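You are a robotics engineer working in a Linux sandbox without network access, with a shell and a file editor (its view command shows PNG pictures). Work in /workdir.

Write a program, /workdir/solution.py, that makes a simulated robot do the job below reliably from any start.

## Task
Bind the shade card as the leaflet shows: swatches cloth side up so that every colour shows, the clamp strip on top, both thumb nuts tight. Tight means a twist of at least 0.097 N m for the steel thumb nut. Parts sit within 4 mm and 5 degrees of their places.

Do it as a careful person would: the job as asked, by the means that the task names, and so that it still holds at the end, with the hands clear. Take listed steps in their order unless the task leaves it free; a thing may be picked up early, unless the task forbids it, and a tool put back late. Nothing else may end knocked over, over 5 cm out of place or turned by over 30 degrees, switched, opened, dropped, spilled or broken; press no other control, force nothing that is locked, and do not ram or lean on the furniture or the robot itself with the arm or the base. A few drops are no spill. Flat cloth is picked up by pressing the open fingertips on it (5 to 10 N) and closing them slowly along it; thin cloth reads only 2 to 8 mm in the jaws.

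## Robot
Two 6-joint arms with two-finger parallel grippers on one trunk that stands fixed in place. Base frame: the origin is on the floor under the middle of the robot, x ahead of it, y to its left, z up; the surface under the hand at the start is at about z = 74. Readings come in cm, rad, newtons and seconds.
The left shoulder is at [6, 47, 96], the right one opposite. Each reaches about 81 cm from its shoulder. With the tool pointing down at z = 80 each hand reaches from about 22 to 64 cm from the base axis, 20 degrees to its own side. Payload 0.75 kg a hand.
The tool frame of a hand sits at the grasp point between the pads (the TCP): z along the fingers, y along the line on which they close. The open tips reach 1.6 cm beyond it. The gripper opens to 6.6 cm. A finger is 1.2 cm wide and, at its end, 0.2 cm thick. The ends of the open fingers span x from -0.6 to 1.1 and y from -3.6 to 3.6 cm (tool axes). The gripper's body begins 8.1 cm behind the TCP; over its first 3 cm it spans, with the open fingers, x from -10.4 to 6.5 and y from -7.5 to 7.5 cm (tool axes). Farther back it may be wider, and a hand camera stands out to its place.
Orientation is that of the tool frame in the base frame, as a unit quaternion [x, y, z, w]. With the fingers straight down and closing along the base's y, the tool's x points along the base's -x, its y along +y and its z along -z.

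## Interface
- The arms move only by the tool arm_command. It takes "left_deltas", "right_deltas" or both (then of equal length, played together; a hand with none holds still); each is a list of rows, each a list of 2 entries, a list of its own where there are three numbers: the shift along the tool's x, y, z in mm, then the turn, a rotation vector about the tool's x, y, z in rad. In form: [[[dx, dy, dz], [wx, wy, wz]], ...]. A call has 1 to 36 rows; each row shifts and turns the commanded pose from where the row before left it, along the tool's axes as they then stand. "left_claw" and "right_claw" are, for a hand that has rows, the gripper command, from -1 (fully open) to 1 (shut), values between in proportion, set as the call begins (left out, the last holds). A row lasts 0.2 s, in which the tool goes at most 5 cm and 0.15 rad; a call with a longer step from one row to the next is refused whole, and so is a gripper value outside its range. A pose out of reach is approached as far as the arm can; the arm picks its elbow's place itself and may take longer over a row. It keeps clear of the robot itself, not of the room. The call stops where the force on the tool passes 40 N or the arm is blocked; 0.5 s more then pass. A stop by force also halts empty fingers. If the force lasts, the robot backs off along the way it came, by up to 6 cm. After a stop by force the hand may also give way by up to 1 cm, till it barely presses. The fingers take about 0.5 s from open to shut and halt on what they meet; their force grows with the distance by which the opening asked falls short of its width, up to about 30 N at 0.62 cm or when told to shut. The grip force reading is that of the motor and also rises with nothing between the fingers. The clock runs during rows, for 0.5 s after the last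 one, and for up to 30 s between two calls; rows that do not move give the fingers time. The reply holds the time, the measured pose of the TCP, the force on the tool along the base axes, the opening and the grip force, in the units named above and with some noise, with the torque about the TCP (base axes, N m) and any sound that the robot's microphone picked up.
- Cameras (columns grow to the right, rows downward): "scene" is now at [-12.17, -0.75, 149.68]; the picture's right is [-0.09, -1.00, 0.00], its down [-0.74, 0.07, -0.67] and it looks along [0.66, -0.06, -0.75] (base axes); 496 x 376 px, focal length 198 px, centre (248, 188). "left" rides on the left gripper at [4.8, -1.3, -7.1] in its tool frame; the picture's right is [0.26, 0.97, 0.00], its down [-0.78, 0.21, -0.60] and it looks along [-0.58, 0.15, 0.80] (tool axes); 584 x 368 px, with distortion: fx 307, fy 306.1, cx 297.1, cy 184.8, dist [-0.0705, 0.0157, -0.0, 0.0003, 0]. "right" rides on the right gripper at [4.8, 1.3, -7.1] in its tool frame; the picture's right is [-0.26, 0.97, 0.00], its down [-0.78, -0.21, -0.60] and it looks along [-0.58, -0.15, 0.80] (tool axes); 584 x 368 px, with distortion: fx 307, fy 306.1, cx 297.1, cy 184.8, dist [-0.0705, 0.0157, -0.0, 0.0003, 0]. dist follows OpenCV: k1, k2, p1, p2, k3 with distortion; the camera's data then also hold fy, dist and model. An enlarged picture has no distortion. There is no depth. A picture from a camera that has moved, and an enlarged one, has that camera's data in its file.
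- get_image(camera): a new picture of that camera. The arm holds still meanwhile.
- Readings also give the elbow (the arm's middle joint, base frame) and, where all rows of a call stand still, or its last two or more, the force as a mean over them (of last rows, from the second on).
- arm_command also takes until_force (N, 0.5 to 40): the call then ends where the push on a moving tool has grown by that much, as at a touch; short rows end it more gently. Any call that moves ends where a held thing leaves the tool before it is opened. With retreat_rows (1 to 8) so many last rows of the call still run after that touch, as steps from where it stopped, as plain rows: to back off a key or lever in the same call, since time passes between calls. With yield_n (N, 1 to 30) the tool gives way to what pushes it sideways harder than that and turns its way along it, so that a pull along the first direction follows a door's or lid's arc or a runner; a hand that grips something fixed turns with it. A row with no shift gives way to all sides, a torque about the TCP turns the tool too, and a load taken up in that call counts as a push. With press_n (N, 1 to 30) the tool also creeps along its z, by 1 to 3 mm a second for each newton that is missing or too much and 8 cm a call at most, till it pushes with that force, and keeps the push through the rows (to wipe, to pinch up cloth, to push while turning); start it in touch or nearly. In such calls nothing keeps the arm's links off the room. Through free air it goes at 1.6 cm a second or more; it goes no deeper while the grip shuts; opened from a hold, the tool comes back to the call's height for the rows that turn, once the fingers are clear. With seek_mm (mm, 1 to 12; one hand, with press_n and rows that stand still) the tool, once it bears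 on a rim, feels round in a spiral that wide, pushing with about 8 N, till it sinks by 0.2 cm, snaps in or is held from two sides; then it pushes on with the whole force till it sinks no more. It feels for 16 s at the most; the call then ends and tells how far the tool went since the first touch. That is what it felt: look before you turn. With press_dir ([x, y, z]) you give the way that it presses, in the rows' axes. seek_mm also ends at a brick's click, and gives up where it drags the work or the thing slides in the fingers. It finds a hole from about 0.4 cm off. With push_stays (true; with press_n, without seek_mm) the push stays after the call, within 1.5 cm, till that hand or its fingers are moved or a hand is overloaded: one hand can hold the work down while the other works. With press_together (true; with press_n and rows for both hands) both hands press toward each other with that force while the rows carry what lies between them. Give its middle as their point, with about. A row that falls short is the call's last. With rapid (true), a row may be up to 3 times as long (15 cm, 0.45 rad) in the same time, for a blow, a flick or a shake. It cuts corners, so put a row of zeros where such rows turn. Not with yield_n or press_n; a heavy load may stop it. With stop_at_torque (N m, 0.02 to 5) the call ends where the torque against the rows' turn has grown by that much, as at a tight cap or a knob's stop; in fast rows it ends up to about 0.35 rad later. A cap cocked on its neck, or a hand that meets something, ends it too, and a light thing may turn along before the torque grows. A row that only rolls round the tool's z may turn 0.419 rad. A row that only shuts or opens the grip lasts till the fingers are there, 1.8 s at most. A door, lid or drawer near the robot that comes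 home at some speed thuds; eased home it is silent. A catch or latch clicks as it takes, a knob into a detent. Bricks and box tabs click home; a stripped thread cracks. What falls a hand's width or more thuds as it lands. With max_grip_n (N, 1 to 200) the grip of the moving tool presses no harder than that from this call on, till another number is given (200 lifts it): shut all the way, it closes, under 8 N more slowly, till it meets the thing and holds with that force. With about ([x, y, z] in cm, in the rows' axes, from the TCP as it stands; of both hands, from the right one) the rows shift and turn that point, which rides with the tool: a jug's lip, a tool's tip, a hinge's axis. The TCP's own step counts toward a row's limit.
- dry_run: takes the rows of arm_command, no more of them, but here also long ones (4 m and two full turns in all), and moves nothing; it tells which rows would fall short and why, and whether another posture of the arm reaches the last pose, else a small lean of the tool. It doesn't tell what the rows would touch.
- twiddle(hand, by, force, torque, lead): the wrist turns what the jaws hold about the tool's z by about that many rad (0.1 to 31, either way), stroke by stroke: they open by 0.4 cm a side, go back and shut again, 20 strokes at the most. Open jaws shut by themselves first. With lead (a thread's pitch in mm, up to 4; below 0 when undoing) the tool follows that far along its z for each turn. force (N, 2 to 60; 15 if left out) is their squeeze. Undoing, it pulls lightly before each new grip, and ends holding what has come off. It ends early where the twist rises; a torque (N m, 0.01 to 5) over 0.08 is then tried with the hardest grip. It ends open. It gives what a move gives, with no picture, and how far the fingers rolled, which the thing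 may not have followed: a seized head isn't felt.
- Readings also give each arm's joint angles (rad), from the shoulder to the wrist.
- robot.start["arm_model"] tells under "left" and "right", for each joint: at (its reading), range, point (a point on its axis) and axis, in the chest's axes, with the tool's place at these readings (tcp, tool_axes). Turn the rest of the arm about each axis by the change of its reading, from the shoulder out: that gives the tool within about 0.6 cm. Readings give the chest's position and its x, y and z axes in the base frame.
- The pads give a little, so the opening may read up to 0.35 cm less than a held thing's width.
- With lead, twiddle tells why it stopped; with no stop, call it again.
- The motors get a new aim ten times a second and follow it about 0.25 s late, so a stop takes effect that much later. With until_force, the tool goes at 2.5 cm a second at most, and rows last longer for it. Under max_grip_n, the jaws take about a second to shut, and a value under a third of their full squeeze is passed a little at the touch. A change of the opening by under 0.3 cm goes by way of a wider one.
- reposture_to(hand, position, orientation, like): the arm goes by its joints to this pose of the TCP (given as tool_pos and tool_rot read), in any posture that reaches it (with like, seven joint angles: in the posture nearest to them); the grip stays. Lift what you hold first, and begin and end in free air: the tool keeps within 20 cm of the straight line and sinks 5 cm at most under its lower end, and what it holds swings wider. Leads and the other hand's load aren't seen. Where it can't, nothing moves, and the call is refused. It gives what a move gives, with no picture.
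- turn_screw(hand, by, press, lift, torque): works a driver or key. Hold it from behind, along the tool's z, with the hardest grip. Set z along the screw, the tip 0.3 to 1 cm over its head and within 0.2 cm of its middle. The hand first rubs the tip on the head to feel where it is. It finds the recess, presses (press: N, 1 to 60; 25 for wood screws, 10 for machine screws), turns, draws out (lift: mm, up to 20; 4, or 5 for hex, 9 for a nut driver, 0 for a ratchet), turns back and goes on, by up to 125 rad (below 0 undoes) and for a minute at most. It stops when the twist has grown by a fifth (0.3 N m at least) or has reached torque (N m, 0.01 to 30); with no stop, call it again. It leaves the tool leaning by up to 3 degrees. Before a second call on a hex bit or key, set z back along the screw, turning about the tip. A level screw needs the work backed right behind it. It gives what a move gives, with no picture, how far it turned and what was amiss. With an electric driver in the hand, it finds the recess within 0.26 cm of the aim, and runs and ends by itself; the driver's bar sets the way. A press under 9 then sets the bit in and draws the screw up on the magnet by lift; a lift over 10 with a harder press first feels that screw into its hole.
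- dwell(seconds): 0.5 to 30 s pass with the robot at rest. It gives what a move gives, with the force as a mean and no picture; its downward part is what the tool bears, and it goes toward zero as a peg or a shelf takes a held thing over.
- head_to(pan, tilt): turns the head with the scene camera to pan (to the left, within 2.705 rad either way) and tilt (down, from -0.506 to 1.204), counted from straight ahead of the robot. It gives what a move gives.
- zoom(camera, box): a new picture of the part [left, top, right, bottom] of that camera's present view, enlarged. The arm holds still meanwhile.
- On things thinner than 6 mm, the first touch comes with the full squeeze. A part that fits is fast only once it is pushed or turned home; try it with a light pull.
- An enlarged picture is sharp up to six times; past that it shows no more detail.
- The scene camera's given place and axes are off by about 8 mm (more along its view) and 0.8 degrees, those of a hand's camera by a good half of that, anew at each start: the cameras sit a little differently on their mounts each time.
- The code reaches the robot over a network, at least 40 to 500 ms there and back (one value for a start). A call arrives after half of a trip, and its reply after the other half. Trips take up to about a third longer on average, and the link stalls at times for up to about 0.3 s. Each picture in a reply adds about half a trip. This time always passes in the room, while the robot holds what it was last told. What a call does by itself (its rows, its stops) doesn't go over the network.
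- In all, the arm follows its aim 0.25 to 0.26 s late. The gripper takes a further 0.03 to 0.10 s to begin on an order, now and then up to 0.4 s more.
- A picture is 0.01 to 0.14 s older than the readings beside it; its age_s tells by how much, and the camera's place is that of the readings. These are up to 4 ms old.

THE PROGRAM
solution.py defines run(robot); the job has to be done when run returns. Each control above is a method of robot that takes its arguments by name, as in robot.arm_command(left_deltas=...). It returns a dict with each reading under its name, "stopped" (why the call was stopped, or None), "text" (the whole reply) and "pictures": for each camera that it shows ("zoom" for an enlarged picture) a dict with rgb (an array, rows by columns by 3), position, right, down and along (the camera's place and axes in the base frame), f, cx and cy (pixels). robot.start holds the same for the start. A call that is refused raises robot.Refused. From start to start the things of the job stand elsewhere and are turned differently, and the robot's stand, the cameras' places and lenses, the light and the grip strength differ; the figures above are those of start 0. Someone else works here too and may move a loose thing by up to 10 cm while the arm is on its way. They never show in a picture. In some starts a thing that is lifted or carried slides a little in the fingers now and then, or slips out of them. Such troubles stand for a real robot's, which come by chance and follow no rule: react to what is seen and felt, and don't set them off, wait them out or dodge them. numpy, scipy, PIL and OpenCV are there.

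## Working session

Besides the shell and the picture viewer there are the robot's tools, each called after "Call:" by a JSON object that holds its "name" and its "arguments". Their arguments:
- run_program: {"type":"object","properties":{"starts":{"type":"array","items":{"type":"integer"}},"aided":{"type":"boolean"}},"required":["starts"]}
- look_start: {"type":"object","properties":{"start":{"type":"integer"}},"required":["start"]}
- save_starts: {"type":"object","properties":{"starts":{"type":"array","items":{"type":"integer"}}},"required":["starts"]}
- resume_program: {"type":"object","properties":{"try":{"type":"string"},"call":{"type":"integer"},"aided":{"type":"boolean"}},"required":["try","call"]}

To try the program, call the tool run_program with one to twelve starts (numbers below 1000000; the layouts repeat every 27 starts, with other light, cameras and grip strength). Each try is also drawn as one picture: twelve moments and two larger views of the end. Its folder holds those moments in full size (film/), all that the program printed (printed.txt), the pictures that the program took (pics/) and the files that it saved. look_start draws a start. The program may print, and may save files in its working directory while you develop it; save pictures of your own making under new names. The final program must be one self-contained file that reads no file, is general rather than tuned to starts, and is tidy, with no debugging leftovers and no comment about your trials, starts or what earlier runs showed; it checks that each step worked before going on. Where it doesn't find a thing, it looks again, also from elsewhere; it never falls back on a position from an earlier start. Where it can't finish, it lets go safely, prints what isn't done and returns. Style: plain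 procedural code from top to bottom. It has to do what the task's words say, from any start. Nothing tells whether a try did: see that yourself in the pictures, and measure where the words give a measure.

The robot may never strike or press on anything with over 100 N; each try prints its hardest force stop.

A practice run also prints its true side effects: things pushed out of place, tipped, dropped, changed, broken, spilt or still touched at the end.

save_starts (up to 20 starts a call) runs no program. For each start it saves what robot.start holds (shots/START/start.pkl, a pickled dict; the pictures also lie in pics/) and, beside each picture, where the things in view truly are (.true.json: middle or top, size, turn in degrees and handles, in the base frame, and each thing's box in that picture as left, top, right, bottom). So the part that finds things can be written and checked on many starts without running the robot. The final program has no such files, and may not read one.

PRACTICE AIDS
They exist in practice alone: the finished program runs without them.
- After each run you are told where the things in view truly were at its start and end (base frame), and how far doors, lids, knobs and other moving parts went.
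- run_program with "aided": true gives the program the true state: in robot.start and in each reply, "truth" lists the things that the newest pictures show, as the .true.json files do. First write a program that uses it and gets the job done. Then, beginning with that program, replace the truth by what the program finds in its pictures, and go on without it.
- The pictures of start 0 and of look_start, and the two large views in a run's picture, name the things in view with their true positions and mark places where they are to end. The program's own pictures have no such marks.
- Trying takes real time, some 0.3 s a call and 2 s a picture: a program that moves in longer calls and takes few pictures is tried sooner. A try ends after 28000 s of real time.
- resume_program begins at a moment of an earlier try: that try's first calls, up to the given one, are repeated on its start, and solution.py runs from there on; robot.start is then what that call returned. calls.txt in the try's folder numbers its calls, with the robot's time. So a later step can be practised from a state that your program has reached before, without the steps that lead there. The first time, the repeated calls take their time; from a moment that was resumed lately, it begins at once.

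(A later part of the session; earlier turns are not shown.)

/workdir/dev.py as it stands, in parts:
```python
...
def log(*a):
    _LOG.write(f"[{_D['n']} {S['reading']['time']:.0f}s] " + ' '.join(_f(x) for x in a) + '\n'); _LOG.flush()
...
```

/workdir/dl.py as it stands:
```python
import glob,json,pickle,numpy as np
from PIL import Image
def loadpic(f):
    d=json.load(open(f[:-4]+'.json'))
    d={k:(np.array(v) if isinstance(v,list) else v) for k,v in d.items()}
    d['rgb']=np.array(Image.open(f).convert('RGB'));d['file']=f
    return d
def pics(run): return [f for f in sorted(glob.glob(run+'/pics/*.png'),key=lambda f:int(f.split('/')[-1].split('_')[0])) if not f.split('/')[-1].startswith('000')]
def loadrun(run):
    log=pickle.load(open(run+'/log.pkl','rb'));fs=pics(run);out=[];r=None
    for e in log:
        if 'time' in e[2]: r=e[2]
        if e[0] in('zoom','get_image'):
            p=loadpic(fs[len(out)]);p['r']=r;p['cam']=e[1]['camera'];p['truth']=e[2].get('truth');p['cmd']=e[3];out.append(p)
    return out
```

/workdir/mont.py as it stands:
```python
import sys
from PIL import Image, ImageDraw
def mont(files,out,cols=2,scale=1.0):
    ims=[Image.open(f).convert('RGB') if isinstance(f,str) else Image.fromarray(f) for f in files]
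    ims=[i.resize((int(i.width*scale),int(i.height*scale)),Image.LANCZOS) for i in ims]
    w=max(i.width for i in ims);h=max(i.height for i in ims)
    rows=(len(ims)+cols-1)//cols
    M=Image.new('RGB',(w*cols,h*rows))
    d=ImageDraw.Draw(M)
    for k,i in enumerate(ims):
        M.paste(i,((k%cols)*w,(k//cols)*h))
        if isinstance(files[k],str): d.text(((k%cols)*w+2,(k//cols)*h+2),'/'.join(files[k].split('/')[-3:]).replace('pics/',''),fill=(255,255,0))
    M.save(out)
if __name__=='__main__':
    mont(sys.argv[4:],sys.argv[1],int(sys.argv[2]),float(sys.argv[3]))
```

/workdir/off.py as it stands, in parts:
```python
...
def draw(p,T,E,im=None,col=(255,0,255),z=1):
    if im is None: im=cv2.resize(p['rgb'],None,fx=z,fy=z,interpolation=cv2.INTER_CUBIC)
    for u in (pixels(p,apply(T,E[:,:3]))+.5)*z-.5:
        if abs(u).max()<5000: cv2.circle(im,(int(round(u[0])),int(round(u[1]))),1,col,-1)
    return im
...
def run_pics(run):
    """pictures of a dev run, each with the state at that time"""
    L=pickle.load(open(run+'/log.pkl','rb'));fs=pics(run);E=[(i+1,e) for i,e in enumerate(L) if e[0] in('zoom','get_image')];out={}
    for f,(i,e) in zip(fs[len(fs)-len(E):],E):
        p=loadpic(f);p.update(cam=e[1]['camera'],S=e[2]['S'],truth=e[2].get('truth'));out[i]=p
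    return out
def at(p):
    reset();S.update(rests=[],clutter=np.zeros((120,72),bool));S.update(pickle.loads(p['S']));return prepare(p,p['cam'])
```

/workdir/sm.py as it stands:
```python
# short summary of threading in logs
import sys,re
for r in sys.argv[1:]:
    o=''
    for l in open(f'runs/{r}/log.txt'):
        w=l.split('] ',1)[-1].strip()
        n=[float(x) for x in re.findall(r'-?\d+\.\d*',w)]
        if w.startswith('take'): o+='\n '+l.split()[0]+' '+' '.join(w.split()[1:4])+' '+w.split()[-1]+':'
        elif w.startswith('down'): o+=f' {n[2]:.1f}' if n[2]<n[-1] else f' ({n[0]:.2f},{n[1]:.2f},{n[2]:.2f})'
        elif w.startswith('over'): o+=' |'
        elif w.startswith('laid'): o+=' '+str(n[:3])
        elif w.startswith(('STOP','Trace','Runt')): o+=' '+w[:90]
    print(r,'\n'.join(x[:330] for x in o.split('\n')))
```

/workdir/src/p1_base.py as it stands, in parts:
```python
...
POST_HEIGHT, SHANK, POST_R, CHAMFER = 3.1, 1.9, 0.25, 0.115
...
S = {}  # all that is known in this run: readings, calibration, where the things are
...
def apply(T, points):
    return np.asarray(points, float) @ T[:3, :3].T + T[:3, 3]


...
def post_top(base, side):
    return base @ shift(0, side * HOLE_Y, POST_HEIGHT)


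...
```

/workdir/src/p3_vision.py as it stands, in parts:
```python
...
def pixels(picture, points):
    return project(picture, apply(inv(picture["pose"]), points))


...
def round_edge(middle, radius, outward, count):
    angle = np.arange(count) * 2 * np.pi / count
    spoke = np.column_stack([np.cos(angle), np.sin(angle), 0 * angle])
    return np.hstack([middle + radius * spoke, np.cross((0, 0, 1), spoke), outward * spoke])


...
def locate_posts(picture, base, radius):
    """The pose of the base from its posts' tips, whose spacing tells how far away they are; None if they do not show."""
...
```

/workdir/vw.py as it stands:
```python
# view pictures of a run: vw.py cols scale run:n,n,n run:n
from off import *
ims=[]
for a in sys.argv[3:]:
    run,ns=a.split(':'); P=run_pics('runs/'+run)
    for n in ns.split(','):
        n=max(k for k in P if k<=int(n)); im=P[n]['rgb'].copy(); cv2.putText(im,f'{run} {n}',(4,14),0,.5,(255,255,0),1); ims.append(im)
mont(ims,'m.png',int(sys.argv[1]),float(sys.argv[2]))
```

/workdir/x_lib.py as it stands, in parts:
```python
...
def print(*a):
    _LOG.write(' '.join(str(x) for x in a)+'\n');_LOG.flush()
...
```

View /workdir/m.png

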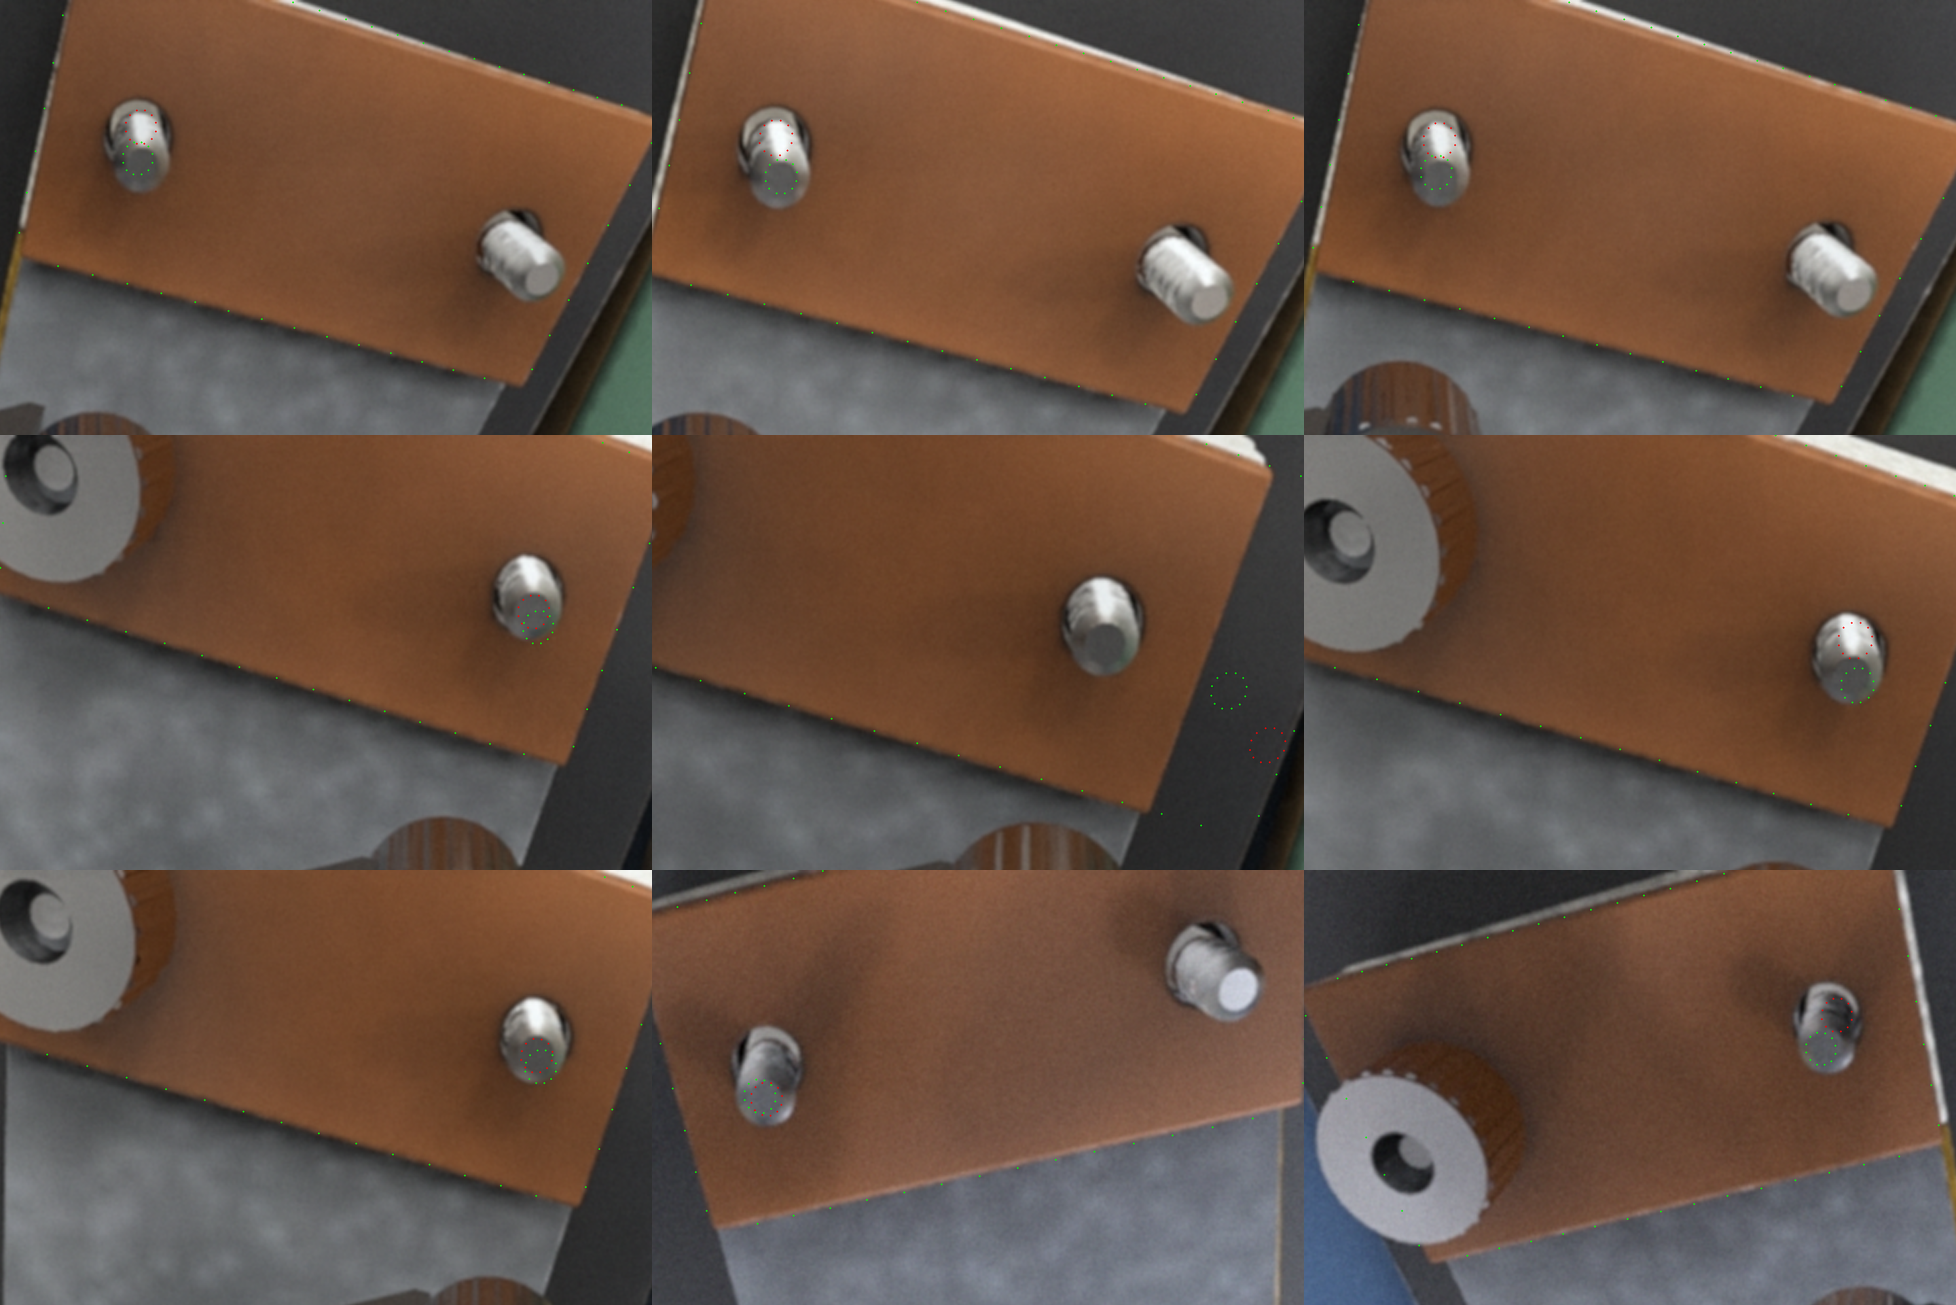

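```bash
cd /workdir && grep -c "stroke False False" runs/025_start2/log.txt; grep -c "stroke False True" runs/025_start2/log.txt; cat > q1.py <<'E'
import pickle,sys
import numpy as np
for run,h,ns in (('025_start12','right',list(range(270,283))+list(range(346,398))),('025_start20','left',range(520,546))):
    C=pickle.load(open(f'runs/{run}/log.pkl','rb'))
    for n in ns:
        c,a,r,cmd=C[n-1]
        if c=='arm_command' and r[h+'_grip_width']<2: print(n,len(a[h+'_deltas']),a.get('stop_at_torque'),'tz',r[h+'_wrist_torque'][2],'F',r[h+'_force'],'w',r[h+'_grip_width'],r[h+'_gripper_force'],(r['stopped'] or '')[11:17],r['time'])
print(C[543][2]['text'])
E
python q1.py
```

```text
160
0
273 5 None tz -0.01 F [-0.1, 0.4, -0.4] w 1.35 22.5  612.0
274 36 0.09 tz -0.13 F [-3.1, -4.1, 0.6] w 1.32 22.4 row 33 623.9
280 5 None tz 0.03 F [4.9, 5.9, 1.5] w 1.38 23.0  633.0
281 33 0.18 tz 0.04 F [0.2, -2.3, -0.8] w 0.0 17.2 row 23 639.4
347 5 None tz 0.01 F [1.4, 4.2, -0.1] w 1.38 23.3  808.9
348 36 0.09 tz -0.13 F [-2.5, -1.9, 0.1] w 1.32 23.3 row 33 820.0
354 5 None tz 0.07 F [1.8, 1.5, -0.3] w 1.32 22.7  829.2
355 33 0.18 tz -0.06 F [-0.3, -1.0, -0.7] w 0.0 17.5 row 13 832.2
361 5 None tz 0.02 F [-0.2, -0.7, -0.1] w 1.35 22.8  839.5
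362 36 0.09 tz -0.25 F [1.1, 4.6, 0.1] w 1.19 22.9 row 13 844.1
368 5 None tz 0.01 F [-1.1, -0.8, -0.1] w 1.32 22.7  852.0
369 33 0.18 tz 0.17 F [0.3, 0.1, 0.2] w 1.32 22.8  863.9
374 5 None tz 0.03 F [1.1, 3.6, -0.7] w 1.32 23.0  869.7
375 36 0.09 tz -0.03 F [-0.3, -0.1, -0.2] w 1.32 22.9 row 3  871.1
380 5 None tz -0.01 F [2.6, 5.5, -0.2] w 1.32 23.2  876.9
381 33 0.18 tz 0.13 F [0.7, -4.3, 0.8] w 1.32 23.2  888.4
387 5 None tz 0.03 F [1.9, 4.5, -0.6] w 1.32 23.3  895.4
388 36 0.09 tz -0.03 F [-0.7, -2.3, -0.7] w 1.32 22.6 row 3  896.5
392 5 None tz -0.07 F [0.2, -0.4, 0.4] w 1.35 22.5  900.9
393 33 0.18 tz -0.06 F [0.1, -1.1, 0.3] w 1.32 23.0 row 8  903.8
394 25 0.1 tz -0.06 F [-0.8, -1.1, 0.3] w 1.32 22.7 row 3  904.9
396 25 0.15 tz 0.1 F [-0.4, -0.1, -2.2] w 1.32 23.0  913.7
522 5 None tz 0.0 F [2.7, -5.0, 0.7] w 1.34 32.8  1250.3
523 36 0.09 tz -0.2 F [-0.8, 0.3, -0.4] w 1.29 33.5 row 36 1263.5
529 5 None tz -0.05 F [-0.6, -3.5, 0.3] w 1.34 33.2  1274.7
530 33 0.18 tz 0.08 F [-6.7, -3.1, 0.2] w 1.02 32.7  1284.6
536 5 None tz 0.01 F [-2.2, 0.5, -0.2] w 1.38 32.4  1294.5
537 36 0.09 tz -0.07 F [-1.5, 1.7, 1.1] w 0.88 32.9 row 14 1300.4
543 5 None tz 0.03 F [1.1, -3.3, 0.8] w 1.34 32.6  1310.5
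544 33 0.18 tz -0.09 F [-0.8, 2.6, 0.9] w 1.31 33.2 row 26 1317.6
time: 1317.6
left_tool_pos: [29.36, 11.6, 79.47]
left_tool_rot: [-0.558, 0.829, -0.01, -0.01]
left_force: [-0.8, 2.6, 0.9]
left_wrist_torque: [-0.08, -0.12, -0.09]
left_grip_width: 1.31
left_gripper_force: 33.2
left_joint angles: [0.977, 0.501, 0.0, 1.799, 0.028, 0.82, 2.143]
left_elbow: [17.01, 30.71, 119.39]
right_tool_pos: [29.54, -42.08, 94.99]
right_tool_rot: [0.985, -0.175, -0.01, -0.005]
right_force: [-0.3, -0.7, 0.0]
right_wrist_torque: [0.03, 0.01, 0.0]
right_grip_width: 3.71
right_gripper_force: 0.1
right_joint angles: [0.192, -0.309, 0.0, 2.271, 0.017, 1.194, -2.604]
right_elbow: [2.58, -47.71, 126.38]
left joints allow a turn about the tool's z of: [5.061, -0.873]
chest position: [0.0, -0.0, 96.0]
chest axes: [[1.0, 0.0, 0.0], [0.0, 1.0, 0.0], [0.0, 0.0, 1.0]]
head pan, tilt: [0.002, 0.901]
stopped in row 26 (left hand): the torque grew by the amount asked; the commanded pose is now the measured one
```

```bash
cd /workdir && tail -32 runs/024_start14/log.txt | cut -c1-200; awk '/def main/{f=1} f' runs/024_start14/solution.py | tail -32
```

```text
[88 825s] STOP arm_command stopped in row 5 (right hand): the torque grew by the amount asked; the commanded pose is now the measured one
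[88 825s] rolled [-1.13 -0.69 -0.85] q6 -2.44 lag 0.00 Tq 0.01 1.37 10.30
[91 829s] step [-1.14 -0.69 -0.86] q6 -2.41 lag 12.48 Tq 0.09 1.30 32.70
[96 837s] [0.01, 0.05, 0.0, 0.04] 6.04 ([([28.7, -11.3, 78.0], 176.0)], 172.0)
[97 838s] step [-1.13 -0.68 -0.87] q6 -2.37 lag 10.13 Tq 0.09 1.30 33.00
[102 846s] [0.05, 0.06, 0.07, 0.03] 4.29 ([([28.7, -11.3, 78.0], 174.0)], 172.0)
[103 848s] step [-1.14 -0.69 -0.87] q6 -2.32 lag 6.00 Tq 0.12 1.30 32.80
[108 856s] [0.06, 0.05, 0.11, 0.03] 6.00 ([([28.7, -11.3, 78.0], 172.0)], 172.0)
[109 857s] step [-1.14 -0.69 -0.88] q6 -2.28 lag 8.49 Tq 0.19 1.30 32.60
[114 865s] [0.07, 0.07, 0.01, 0.03] -1.97 ([([28.7, -11.3, 78.0], 170.0)], 172.0)
[115 867s] step [-1.14 -0.69 -0.89] q6 -2.26 lag 21.39 Tq 0.20 1.30 32.90
[120 875s] [0.13, 0.07, 0.04, 0.05] 4.82 ([([28.6, -11.3, 78.0], 168.0)], 172.0)
[121 876s] step [-1.15 -0.72 -0.9 ] q6 -2.21 lag 15.12 Tq 0.21 1.30 33.20
[126 884s] [0.17, 0.13, 0.1, 0.11] 4.59 ([([28.6, -11.3, 78.0], 166.0)], 172.0)
[127 886s] step [-1.17 -0.73 -0.92] q6 -2.17 lag 18.94 Tq 0.27 1.30 32.80
[132 894s] [0.16, 0.1, 0.09, 0.1] 10.67 ([([28.6, -11.3, 78.0], 164.0)], 172.0)
[133 895s] step [-1.18 -0.75 -0.93] q6 -2.13 lag 11.12 Tq 0.18 1.33 33.10
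[138 903s] [0.11, 0.07, 0.06, 0.1] 0.56 ([([28.6, -11.4, 78.0], 162.0)], 172.0)
[139 905s] step [-1.18 -0.74 -0.93] q6 -2.09 lag 19.37 Tq 0.24 1.30 32.60
[144 913s] [0.12, 0.12, 0.11, 0.11] 3.61 ([([28.6, -11.4, 78.0], 160.0)], 172.0)
[145 914s] step [-1.17 -0.74 -0.94] q6 -2.05 lag 9.76 Tq 0.18 1.33 33.40
[150 922s] [0.13, 0.1, 0.1, 0.1] 2.54 ([([28.6, -11.4, 78.0], 159.0)], 172.0)
[151 924s] step [-1.19 -0.75 -0.94] q6 -2.01 lag 19.57 Tq 0.29 1.33 33.00
[156 932s] [0.11, 0.12, 0.06, 0.06] 3.02 ([([28.6, -11.4, 78.0], 158.0)], 172.0)
[157 934s] step [-1.21 -0.75 -0.95] q6 -1.97 lag 9.96 Tq 0.20 1.33 33.00
[162 942s] [0.1, 0.11, 0.08, 0.09] -3.51 ([([28.6, -11.4, 78.0], 157.0)], 172.0)
[163 943s] step [-1.21 -0.76 -0.94] q6 -1.93 lag 16.34 Tq 0.24 1.37 32.70
[168 951s] [0.13, 0.11, 0.07, 0.09] 4.02 ([([28.6, -11.4, 78.0], 156.0)], 172.0)
[169 953s] step [-1.22 -0.76 -0.95] q6 -1.90 lag 20.68 Tq 0.19 1.37 32.80
[174 960s] [0.16, 0.09, 0.09, 0.08] 7.46 ([([28.6, -11.4, 78.0], 155.0)], 172.0)
[175 960s] end BASE [27.8, -2.8, 76.1] 262.00 0
[175 960s] real 1242.93 cpu 2.06
def main(robot):
    resume(robot, 'over'); hand, T0 = S['x']
    def lag(): return SIDE[hand] * wrap(inverse(hand, S['command'][hand])[5] - read_angles(hand)[5])
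    def st(tag):
        r = S['reading']; log(tag, (tool(hand) @ shift(.3) - T0)[:3, 3], 'q6', read_angles(hand)[5], 'lag', 1000 * lag(), 'Tq', r[hand + '_wrist_torque'][2], r[hand + '_grip_width'], r[hand + '_gripper_force'])
    def tr(): return [(t['centre'], t['yaw']) for t in _D['nuts']], _D['truth']['base']['yaw']
    def rolled(point, angle):
        T = nut_grasp(point, 0, 0)
        return T @ level(0, 0, 0, angle - SIDE[hand] * motor_angles(hand, T)[5]) @ shift(-0.3)
    glide(hand, shift(z=-0.8) @ T0, step=0.15); st('down')
    nut = tool(hand) @ NUT_IN_HAND; seat = (T0 @ NUT_IN_HAND)[2, 3] - 1.1
    for k in range(12):
        grip(hand, 2.7); send(hand, [S['command'][hand] @ level(0, 0, 0, a) for a in np.linspace(0, -2.85 - SIDE[hand] * read_angles(hand)[5], 4)[1:]])
        pic = photo(hand, apply(nut, corners(square(2), 0.7))); pic['free'][:] = 1
        sc, N = outline_match(pic, nut, face_edges(), 0.8, 24); nut, ag = refine_nut(pic, N, [1, 1, 1, .01, .01, .001], .12)
        log('nut', sc, ag, nut[:3, 3] - (0, 0, seat), tr())
        P = np.array([*nut[:2, 3], seat + 0.1]); settle(hand, rolled(P, -2.85), within=0.1, tries=2); grip(hand, 0, 12)
        follow(hand, [rolled(P - (0, 0, 0.012 * (a + 2.85)), a) for a in np.linspace(-2.85, 2.85, 40)[1:]], stop_at_torque=0.12); st('rolled')
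        if read_angles(hand)[5] < 2.5: break
    reposture(hand, tool(hand)); grip(hand, 0)
    for k in range(14):
        send(hand, [S['command'][hand] @ level(0, 0, 0, 0.04)] * 3); st('step')
        log([call('dwell', seconds=s)[hand + '_wrist_torque'][2] for s in (0.5, 0.5, 2, 2)], 1000 * lag(), (photo(hand, apply(nut, corners(square(2), 0.7))), tr())[1])
    tb('end', (22, 36, -18, -2))
```

```bash
cd /workdir
cat > q1.py <<'E'
import pickle,sys,glob,collections,re
K=collections.Counter()
for f in sorted(glob.glob('runs/02[0-5]*/log.pkl')):
    C=pickle.load(open(f,'rb'))
    for i,(c,a,r,cmd) in enumerate(C):
        for l in r.get('text','').split('\n'):
            if not l.startswith(('left_','right_','chest','head','time')):
                k=re.sub(r'[-\d.]+','#',l)[:130]; K[k]+=1
                if 'hud' in l or 'rack' in l or 'lick' in l: print(f,i+1,l)
for k,v in K.most_common(): print(v,k)
E
python q1.py; cat t6.py; for d in runs/021_* runs/025_*; do echo $d $(grep " tips " $d/log.txt | sed -E 's/.*\] \[ *([-0-9.]+) +([-0-9.]+) +([-0-9.]+).*/\3/' | tr '\n' ' '); done
```

```text
3148 left joints allow a turn about the tool's z of: [#, #]
1299 right joints allow a turn about the tool's z of: [#, #]
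630 # times; it has an f, cx and cy of its own
530 taken
344 stops so far: #, the hardest at # N
12 left hand out of reach, approached as far as the arm can: row # (row #: joint # at its end (# is at the shoulder); short by # cm a
9 stopped in row # (right hand): the torque grew by the amount asked; the commanded pose is now the measured one
3 stopped in row # (left hand): the torque grew by the amount asked; the commanded pose is now the measured one
2 stopped in row # (left hand): the held thing left the tool; the commanded pose is now the measured one
2 fingers rolled: #
2 strokes: #
2 stopped in row # (right hand): the held thing left the tool; the commanded pose is now the measured one
2 stopped in row # (left hand): the force on the tool passed its limit at # N (the readings are from after the stop); the commanded 
2 left hand out of reach, approached as far as the arm can: row # (row #: the arm would meet the robot's body; short by # cm and # r
1 stopped: the arm has no room for the strokes
1 stopped: the grip shut on nothing
1 right hand out of reach, approached as far as the arm can: row # (row #: the arm would meet the robot's body; short by # cm and # 
1 stopped in row # (right hand): the force on the tool passed its limit at # N (the readings are from after the stop); the commanded
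from off import *
VERB[0]=1
ims=[]
for run in sys.argv[1:]:
    P=run_pics('runs/'+run)
    ns=[int(l[1:].split()[0])+1 for l in open('runs/'+run+'/log.txt') if 'in hand' in l][:6]
    for n in ns:
        p=at(P[n]); near=S['things']['base']
        print(run,n,end=' ');T=locate_posts(p,near,1.0)
        if T is None: T=near
        for s in (-1,1):
            im=draw(p,post_top(T,s),np.vstack([round_edge((0,0,0),.135,1,6),round_edge((0,0,-CHAMFER),.25,1,12),round_edge((0,0,-1.2),.25,1,12),round_edge((0,0,stack_height()-3.3),.25,1,12)]),z=2)
            u=(pixels(p,apply(post_top(T,s),(0,0,-1)))*2).astype(int); im=np.pad(im,((100,100),(100,100),(0,0)))[u[1]+25:u[1]+175,u[0]+25:u[0]+175]
            ims.append(im)
mont(ims,'m.png',10,1)
runs/021_start10 0.11 -0.42 -0.04 -0.07 -0.39 0.07 0.02 0.04 -0.12 0.34 0. -0.39 -0.02 0.39 -0.
runs/021_start14 -0.1 -0.05 -0.03 -0. 0.04 -0.05 -0.05 0. 0.01 0.05 0.04 0.
runs/021_start19 0.17 -0.08 0.14 0.11 0.19 -0.11 -0.27 0.06 0.2 0.04 -0.1 -0.04
runs/021_start22 0.05 -0.05 -0.41 0.05 0.06 0. 0.04 0.33 0. -0.27 0. -0.02 0.27 -0.05
runs/025_start12 0.14 -0.43 -0.09 -0.02 0.04 -0.05 0.03 -0.05 -0.04 -0.07 0.09 -0.59
runs/025_start2 0.2 -0.02 -0.25 0.04 0.01 -0.32 0.16 0.01 -0.13 -0. 0.22 -0.01
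runs/025_start20 0.18 0.11 -0.14 0. 0. -0. 0. -0. 0. -0. 0. -0. 0.23 -0.06 -0.22 0.05 0.23 -0.05
runs/025_start6 0.24 0.04 -0.04 -0.09 -0.04 0.04 0.13 -0.08 0.05 -0.09 0.1 0.13 -0.
```

```bash
cd /workdir && python sm.py 025_start20 025_start2 025_start6 025_start12 | cut -c1-220;  awk '/MARK cal/{f=1} /MARK cards/{f=0} f' runs/025_start20/log.txt | grep -v " down \| over \|at grasp\|in hand\|candidate" | cut -c1-150 | sed -n '1,200p' | awk 'NR>25' | head -70
```

```text
025_start20 
 [56 blue 0.00 right t152.0: | -0.0 (0.17,-0.14,0.85) 0.1 [0.02, -0.07, 0.19]
 [84 red 0.00 left t152.0: | -0.0 -0.1 [0.05, 0.01, 0.11]
 [108 green 0.00 left t152.0: | -0.0 (-0.05,0.02,0.76) (-0.06,0.01,0.74) (-0.01,0.03,0.75) (-0.09,0.02,0.69) (-0.02,0.01,0.69) (-0.00,0.01,0.71) | 0.2 (-0.04,-0.00,0.75) (-0.03,0.01,0.77) (-0.11,0.02,0.76) (0.02,-0.00,0.
 [265 green 0.00 left t152.0: | (-0.14,-0.14,0.69) (-0.07,0.03,0.58) (-0.13,-0.12,0.67) | -0.0 (-0.12,-0.00,0.79) 0.1 [0.07, -0.01, 0.1]
 [307 yellow 0.00 right t152.0: | 0.0 0.1 [0.08, -0.02, 0.28]
 [330 grey 0.00 left t152.0: | -0.1 (-0.08,0.01,0.82) (-0.06,-0.01,0.76) 0.5 [0.04, -0.02, 0.16]
 [359 strip 0.00 right t152.0: | -0.3 0.5 [0.07, -0.01, 0.16] | (-0.23,-0.21,0.69) (-0.02,-0.04,0.68) (-0.11,-0.13,0.68) (-0.05,-0.04,0.64) | (-0.27,-0.15,0.71) (-0.00,-0.03,0.63) (-0.10,-0.12,0.64) (0.09,0.02,0.61) | 0.
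025_start2 
 [66 blue 0.00 right t152.0: | -0.1 0.1 [0.02, 0.02, 0.02]
 [87 red 0.00 left t152.0: | 0.3 0.4 [0.07, -0.01, 0.14]
 [111 green 0.00 left t152.0: | 0.1 (-0.08,-0.05,0.79) (-0.01,0.02,0.78) 0.3 [0.06, 0.12, 0.12]
 [137 yellow 0.00 right t152.0: | (0.13,-0.10,0.68) (0.04,-0.09,0.39) 0.3 0.5 [0.09, -0.04, 0.14]
 [167 grey 0.00 left t152.0: | 0.2 (-0.18,-0.11,0.77) 0.3 [0.06, 0.06, 0.14]
 [194 strip 0.00 right t152.0: | 0.1 (0.10,-0.07,0.79) 0.6 [0.07, -0.06, 0.04] | -0.0 Traceback (most recent call last): RuntimeError: the first nut does not go on tight
025_start6 
 [61 blue 0.00 right t152.0: | 0.1 (0.11,-0.01,0.77) 0.0 [0.08, -0.07, 0.05]
 [87 red 0.00 left t152.0: STOP arm_command stopped in row 10 (left hand): the held thing left the tool; the commande
 [107 red 0.00 left t152.0: | (-0.10,-0.02,0.54) 0.0 0.0 [0.02, 0.06, 0.08]
 [132 green 0.10 left t158.0: | -0.0 0.2 [-0.06, 0.05, 0.1]
 [153 yellow 0.00 right t152.0:
 [173 yellow 0.00 right t152.0: | -0.1 (0.09,-0.03,0.71) 0.2 [0.01, -0.03, 0.22]
 [200 grey 0.00 left t152.0: | 0.1 0.5 [0.05, 0.03, 0.16]
 [223 strip 0.00 right t152.0: | (0.15,-0.03,0.52) 0.0 (0.15,-0.02,0.59) 0.4 [0.08, -0.05, 0.06] STOP arm_command stopped in row 5 (right hand): the force on the tool passed its limit at  Traceback (most recent call last
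025_start12 
 [54 blue 0.00 right t152.0: | 0.2 0.1 [0.0, -0.13, 0.08]
 [78 red 0.00 left t152.0: | 0.1 -0.1 [0.02, 0.06, 0.06]
 [103 green 0.00 left t152.0: | (0.21,0.24,0.73) 0.1 (0.13,0.04,0.82) 0.2 [0.03, 0.04, 0.01]
 [133 yellow 0.00 right t152.0: | -0.0 0.2 [0.04, -0.08, 0.22]
 [157 grey 0.00 left t152.0: | (0.17,0.16,0.73) -0.1 (0.10,-0.04,0.81) 0.4 [0.04, 0.07, 0.1]
 [187 strip 0.00 right t152.0: | 0.0 (-0.14,-0.04,0.59) 0.3 [-0.01, -0.11, 0.11] | 0.2 STOP arm_command stopped in row 33 (right hand): the torque grew by the amount asked; the  STOP arm_command stopped in row 23 (right 
[108 290s] take green 0.00 left [54.82 35.71 77.41] h-1.6 t152.0
[110 298s] see_card green 1.00 1 [ 0.09 -0.02 -0.03 -0.64  0.05  0.01]
[112 301s] see_card green 1.00 1 [-0.01  0.02 -0.06 -0.38  0.3  -0.03]
[119 315s] tips [0.68 0.82] [0.03 0.04 0.   0.   0.   0.  ]
[147 373s] tips [0.7  0.83] [ 0.13  0.01 -0.    0.    0.    0.24]
[174 429s] tips [0.76 0.77] [ 0.03 -0.01  0.    0.    0.   -0.24]
[205 494s] tips [0.69 0.83] [ 0.04 -0.05 -0.    0.    0.   -0.  ]
[234 555s] tips [0.85 0.82] [-0.    0.02  0.    0.    0.    0.  ]
[265 628s] take green 0.00 left [54.82 35.71 77.41] h-1.6 t152.0
[267 630s] see_card green 1.00 1 [-0.04  0.1  -0.03 -0.89  0.03 -0.13]
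[269 633s] see_card green 1.00 1 [ 0.01  0.03 -0.04 -0.23  0.28 -0.04]
[275 646s] tips [0.73 0.78] [ 0.05 -0.03 -0.    0.    0.    0.24]
[292 679s] tips [0.71 0.83] [-0.01  0.02  0.    0.    0.   -0.24]
[306 708s] tips [0.67 0.55] [-0.01 -0.03 -0.    0.    0.    0.24]
[307 708s] see_card green 1.00 1 [ 0.06 -0.05  0.1  -0.57  0.28 -0.25]
[307 708s] laid [ 0.07 -0.01  0.1  -0.56  0.28 -0.49]
[307 708s] take yellow 0.00 right [ 51.15 -13.27  77.41] h-1.5 t152.0
[310 721s] see_card yellow 1.00 1 [ 0.14  0.    0.25  0.03 -0.35 -0.  ]
[312 724s] see_card yellow 1.00 1 [ 0.01 -0.   -0.08  0.22  0.26  0.02]
[320 744s] tips [0.77 0.73] [-0.06 -0.05  0.23  0.    0.   -0.35]
[329 764s] tips [0.57 0.6 ] [-0.02  0.04 -0.06  0.    0.    0.45]
[330 764s] see_card yellow 0.99 1 [ 0.05  0.02  0.28  0.72 -1.54 -0.16]
[330 764s] laid [ 0.08 -0.02  0.28  0.71 -1.54 -0.61]
[330 764s] take grey 0.00 left [49.78 25.9  77.71] h-1.4 t152.0
[334 782s] see_card grey 1.00 1 [ 0.1  -0.05  0.04 -0.37 -0.31 -0.18]
[336 786s] see_card grey 1.00 1 [-0.02 -0.   -0.08 -0.42  0.8  -0.1 ]
[343 799s] tips [0.85 0.8 ] [ 0.07  0.04 -0.22  0.    0.   -0.12]
[358 831s] tips [0.68 0.58] [ 0.05 -0.02  0.05  0.    0.    0.02]
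[359 831s] see_card grey 1.00 1 [ 0.09 -0.03  0.16 -1.49  0.39 -1.25]
[359 831s] laid [ 0.04 -0.02  0.16 -1.49  0.39 -1.27]
[359 831s] take strip 0.00 right [ 53.7  -34.87  78.01] h-1.5 t152.0
[362 843s] see_card strip 1.00 1 [ 0.06 -0.01  0.08 -0.04  0.02 -0.01]
[364 846s] see_card strip 1.00 1 [-0.01  0.01 -0.05  0.49  0.15  0.03]
[371 865s] tips [0.63 0.73] [-0.08 -0.03  0.23  0.    0.    0.12]
[382 888s] tips [0.63 0.63] [-0.01 -0.04 -0.05  0.    0.   -0.26]
[383 888s] see_card strip 1.00 1 [ 0.07 -0.05  0.16  0.59 -0.49 -0.06]
[383 888s] laid [ 0.07 -0.01  0.16  0.59 -0.49  0.2 ]
```

```bash
cd /workdir && for r in 019_start14 020_start14; do awk '/^def (work_down|wiggle|press_down|shake)/{f=1} f&&/^def /&&!/work_down|wiggle|press_down|shake/{f=0} f' runs/$r/solution.py; done; awk -F'[][ ]' '$2>=113 && $2<=306' runs/025_start20/log.txt | grep "down\|over\|in hand" | cut -c1-90 | awk 'NR<26 || NR>40'; python vw.py 3 1 025_start20:119,147,174,275,292,306
```

```text
def work_down(hand, T, tries):
    """Lower the tool lightly to T. Where it sticks, it is lifted a little and set down again a hair aside."""
    glide(hand, T, step=0.15)
    for i in range(tries):
        log("down", i, to_vector(inv(S["things"]["base"]) @ tool(hand) @ inv(T) @ S["things"]["base"]))  #D
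        lag = (tool(hand) - T)[2, 3]
        if lag < 0.25:
            return True
        aside = shift(*rot_z(heading_of(S["things"]["base"]) + 2.4 * i) @ (-0.05 * np.sqrt(i + 1), 0, 0)) @ T
        settle(hand, shift(z=lag + 0.2) @ aside, within=0.06, tries=2)
        glide(hand, aside, step=0.15)
    return (tool(hand) - T)[2, 3] < 0.25


[119 315s] in hand 1.00 [-0.16  0.02 -0.02 -0.48 -1.88 -0.02]
[124 326s] over [-0.03 -0.03  3.64 -0.17  0.19  0.03]
[125 329s] down 0 [-0.02  0.05 -0.04  0.11 -0.21 -0.02] 0.35
[126 332s] down 0 [-0.05  0.02  0.76 -0.18 -0.12  0.15] 0.58
[129 339s] down 1 [-0.06  0.01  0.74 -0.27 -0.04  0.13] 0.58
[132 345s] down 2 [-0.01  0.03  0.75 -0.15  0.04 -0.01] 0.58
[135 351s] down 3 [-0.09  0.02  0.69  0.    0.21  0.02] 0.58
[138 358s] down 4 [-0.02  0.01  0.69  0.04 -0.13 -0.05] 0.58
[141 364s] down 5 [-0.    0.01  0.71 -0.05 -0.05 -0.07] 0.58
[147 373s] in hand 1.00 [ 0.01  0.    0.05 -0.29  0.14  0.13]
[152 384s] over [ 0.02 -0.01  3.72  0.09  0.09  0.13]
[153 387s] down 0 [-0.12  0.04  0.23  0.02  0.35  0.01] 0.35
[154 390s] down 0 [-0.04 -0.    0.75 -0.1   0.09  0.21] 0.58
[157 397s] down 1 [-0.03  0.01  0.77 -0.33 -0.15  0.16] 0.58
[160 403s] down 2 [-0.11  0.02  0.76 -0.17  0.35  0.11] 0.58
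[163 410s] down 3 [ 0.02 -0.    0.76 -0.18  0.17  0.19] 0.58
[166 416s] down 4 [-0.12  0.01  0.77 -0.21  0.27 -0.06] 0.58
[168 421s] down 5 [-0.01 -0.02  0.74 -0.2   0.27 -0.07] 0.58
[174 429s] in hand 1.00 [ 0.01 -0.   -0.01 -0.24 -0.21  0.05]
[179 441s] over [-0.02 -0.09  3.75 -0.18  0.13  0.17]
[180 444s] down 0 [-0.12 -0.16  0.63 -0.39  0.37 -0.06] 0.35
[183 450s] down 1 [ 0.06  0.    0.06 -0.06 -0.11  0.08] 0.35
[184 454s] down 0 [-0.04 -0.01  0.71 -0.22 -0.37  0.44] 0.58
[187 460s] down 1 [-0.06 -0.01  0.73 -0.2   0.14  0.28] 0.58
[190 466s] down 2 [-0.13  0.02  0.74 -0.13  0.39  0.3 ] 0.58
[240 569s] down 0 [-0.19 -0.22  0.64 -0.38  0.43 -0.34] 0.35
[243 575s] down 1 [ 0.02  0.06  0.09 -0.02  0.2  -0.05] 0.35
[244 579s] down 0 [-0.17  0.01  0.71 -0.26  0.21  0.31] 0.58
[247 585s] down 1 [-0.01  0.01  0.74 -0.15  0.21 -0.17] 0.58
[250 592s] down 2 [-0.06 -0.01  0.72 -0.12  0.12  0.08] 0.58
[253 598s] down 3 [ 0.01 -0.    0.75 -0.18  0.05 -0.01] 0.58
[256 604s] down 4 [-0.01 -0.02  0.73 -0.03 -0.12  0.1 ] 0.58
[258 609s] down 5 [-0.11  0.    0.72 -0.17  0.2  -0.09] 0.58
[275 646s] in hand 1.00 [-0.23  0.   -0.06 -0.17 -4.    0.28]
[280 657s] over [ 0.06  0.01  3.65 -0.07  0.03  0.01]
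[281 660s] down 0 [-0.14 -0.14  0.69 -0.34  0.43  0.03] 0.35
[284 666s] down 1 [-0.07  0.03  0.58 -0.41  0.27  0.34] 0.35
[287 672s] down 2 [-0.13 -0.12  0.67 -0.45  0.35  0.17] 0.35
[292 679s] in hand 1.00 [ 0.   -0.    0.01  0.13 -0.07 -0.08]
[297 690s] over [-0.04 -0.07  3.68 -0.15  0.03 -0.04]
[298 693s] down 0 [-0.08  0.   -0.02  0.02  0.04 -0.04] 0.35
[299 696s] down 0 [-0.12 -0.    0.79 -0.16  0.37 -0.01] 0.58
[302 702s] down 1 [-0.04  0.05  0.05  0.11  0.13 -0.06] 0.58
```

View /workdir/m.png

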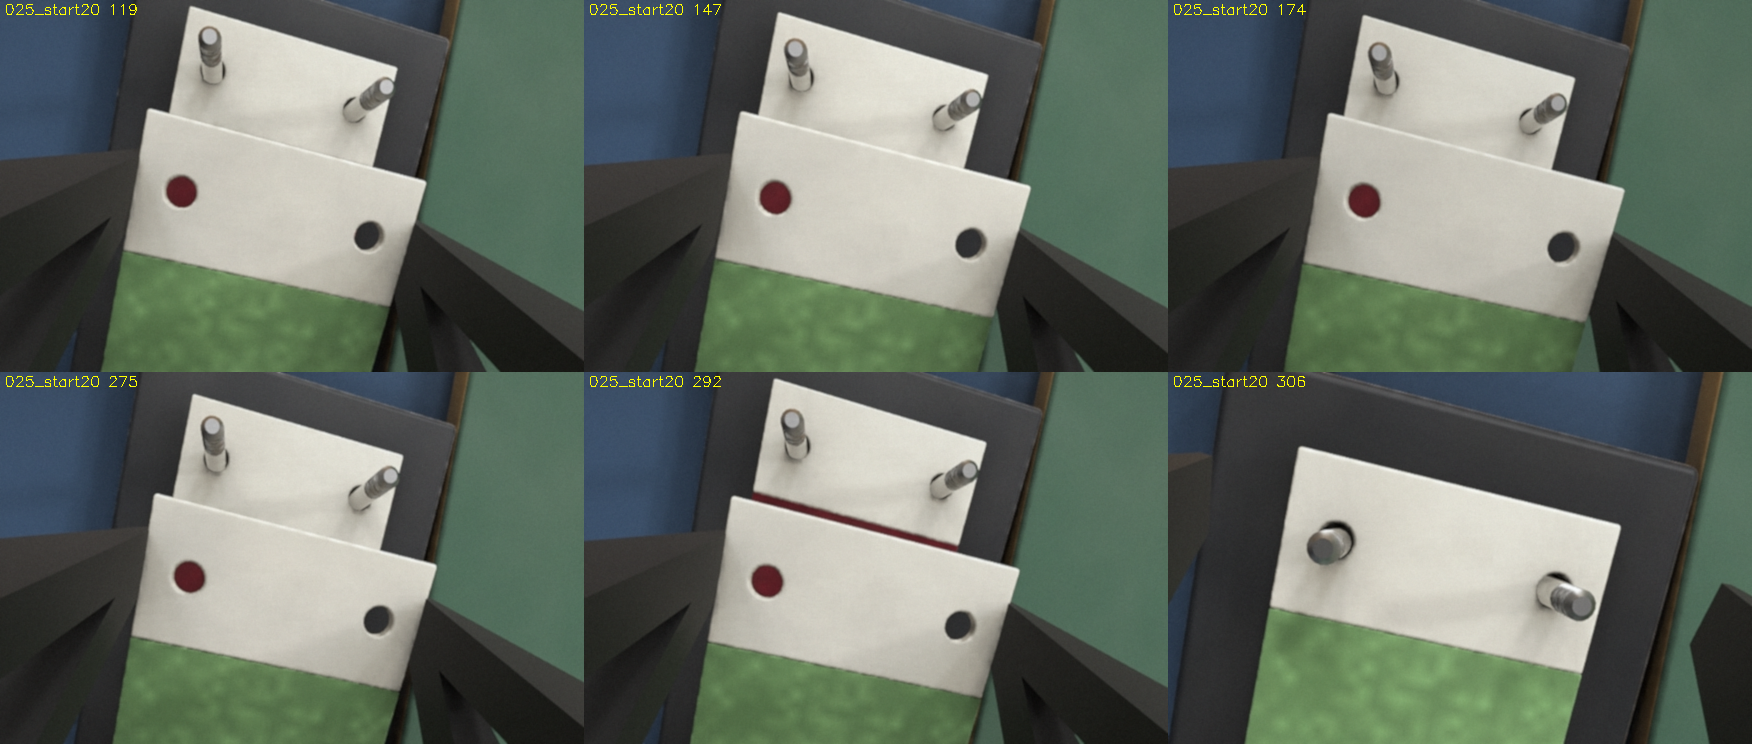

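```bash
cd /workdir && cat > t6.py <<'E'
from off import *
import os,re
# cache all post-tip pictures
if not os.path.exists('tips.pkl') or len(sys.argv)>1:
    D=[]
    for d in sorted(sum((glob.glob(f'runs/{r}_start*') for r in sys.argv[1:] or ('021','025')),[])):
        P=run_pics(d)
        for l in open(d+'/log.txt'):
            if ' tips ' in l:
                n=int(l[1:].split()[0]); D.append((d[5:],n,P[n]))
    pickle.dump(D,open('tips.pkl','wb'))
D=pickle.load(open('tips.pkl','rb'))
R=[]
for run,n,p in D:
    p=at(p); near=S['things']['base']
    T=locate_posts(p,near,1.3)
    R.append((run,n,p,T,near,len(S['stack'])))
ims=[];errs=[]
for run,n,p,T,near,k in R:
    med=np.median([r[3][2,3] for r in R if r[0]==run and r[2]['camera']==p['camera'] and r[3] is not None])
    e=9 if T is None else T[2,3]-med; errs.append(e)
    if abs(e)>.17:
        print(run,n,k,p['camera'],round(med,2),round(e,2))
        T=near if T is None else T
        for s in (-1,1):
            im=draw(p,post_top(T,s),np.vstack([round_edge((0,0,0),.135,1,6),round_edge((0,0,-CHAMFER),.25,1,12)]),z=3)
            u=(pixels(p,apply(post_top(T,s),(0,0,-.5)))*3).astype(int); im=np.pad(im,((100,100),(100,100),(0,0)))[u[1]+10:u[1]+190,u[0]+10:u[0]+190]
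            ims.append(im)
print(len(errs),np.median(np.abs(errs)),sorted({(r[0],r[2]['camera'],round(float(np.median([q[3][2,3] for q in R if q[0]==r[0] and q[2]['camera']==r[2]['camera'] and q[3] is not None])),2)) for r in R}))
if ims: mont(ims,'m.png',8,1)
E
python t6.py
```

```text
021_start10 71 0 right 75.29 -0.4
025_start12 77 0 right 75.29 -0.38
025_start12 212 5 right 75.29 -0.51
025_start2 136 2 left 75.17 -0.34
025_start6 166 3 right 75.49 9
108 0.01930693410636053 [('021_start10', 'left', 74.9), ('021_start10', 'right', 75.29), ('021_start14', 'left', 75.06), ('021_start14', 'right', 75.08), ('021_start19', 'left', 75.51), ('021_start19', 'right', 75.32), ('021_start22', 'left', 74.91), ('021_start22', 'right', 75.23), ('025_start12', 'left', 75.24), ('025_start12', 'right', 75.29), ('025_start2', 'left', 75.17), ('025_start2', 'right', 75.39), ('025_start20', 'left', 75.25), ('025_start20', 'right', 75.46), ('025_start6', 'left', 75.41), ('025_start6', 'right', 75.49)]
```

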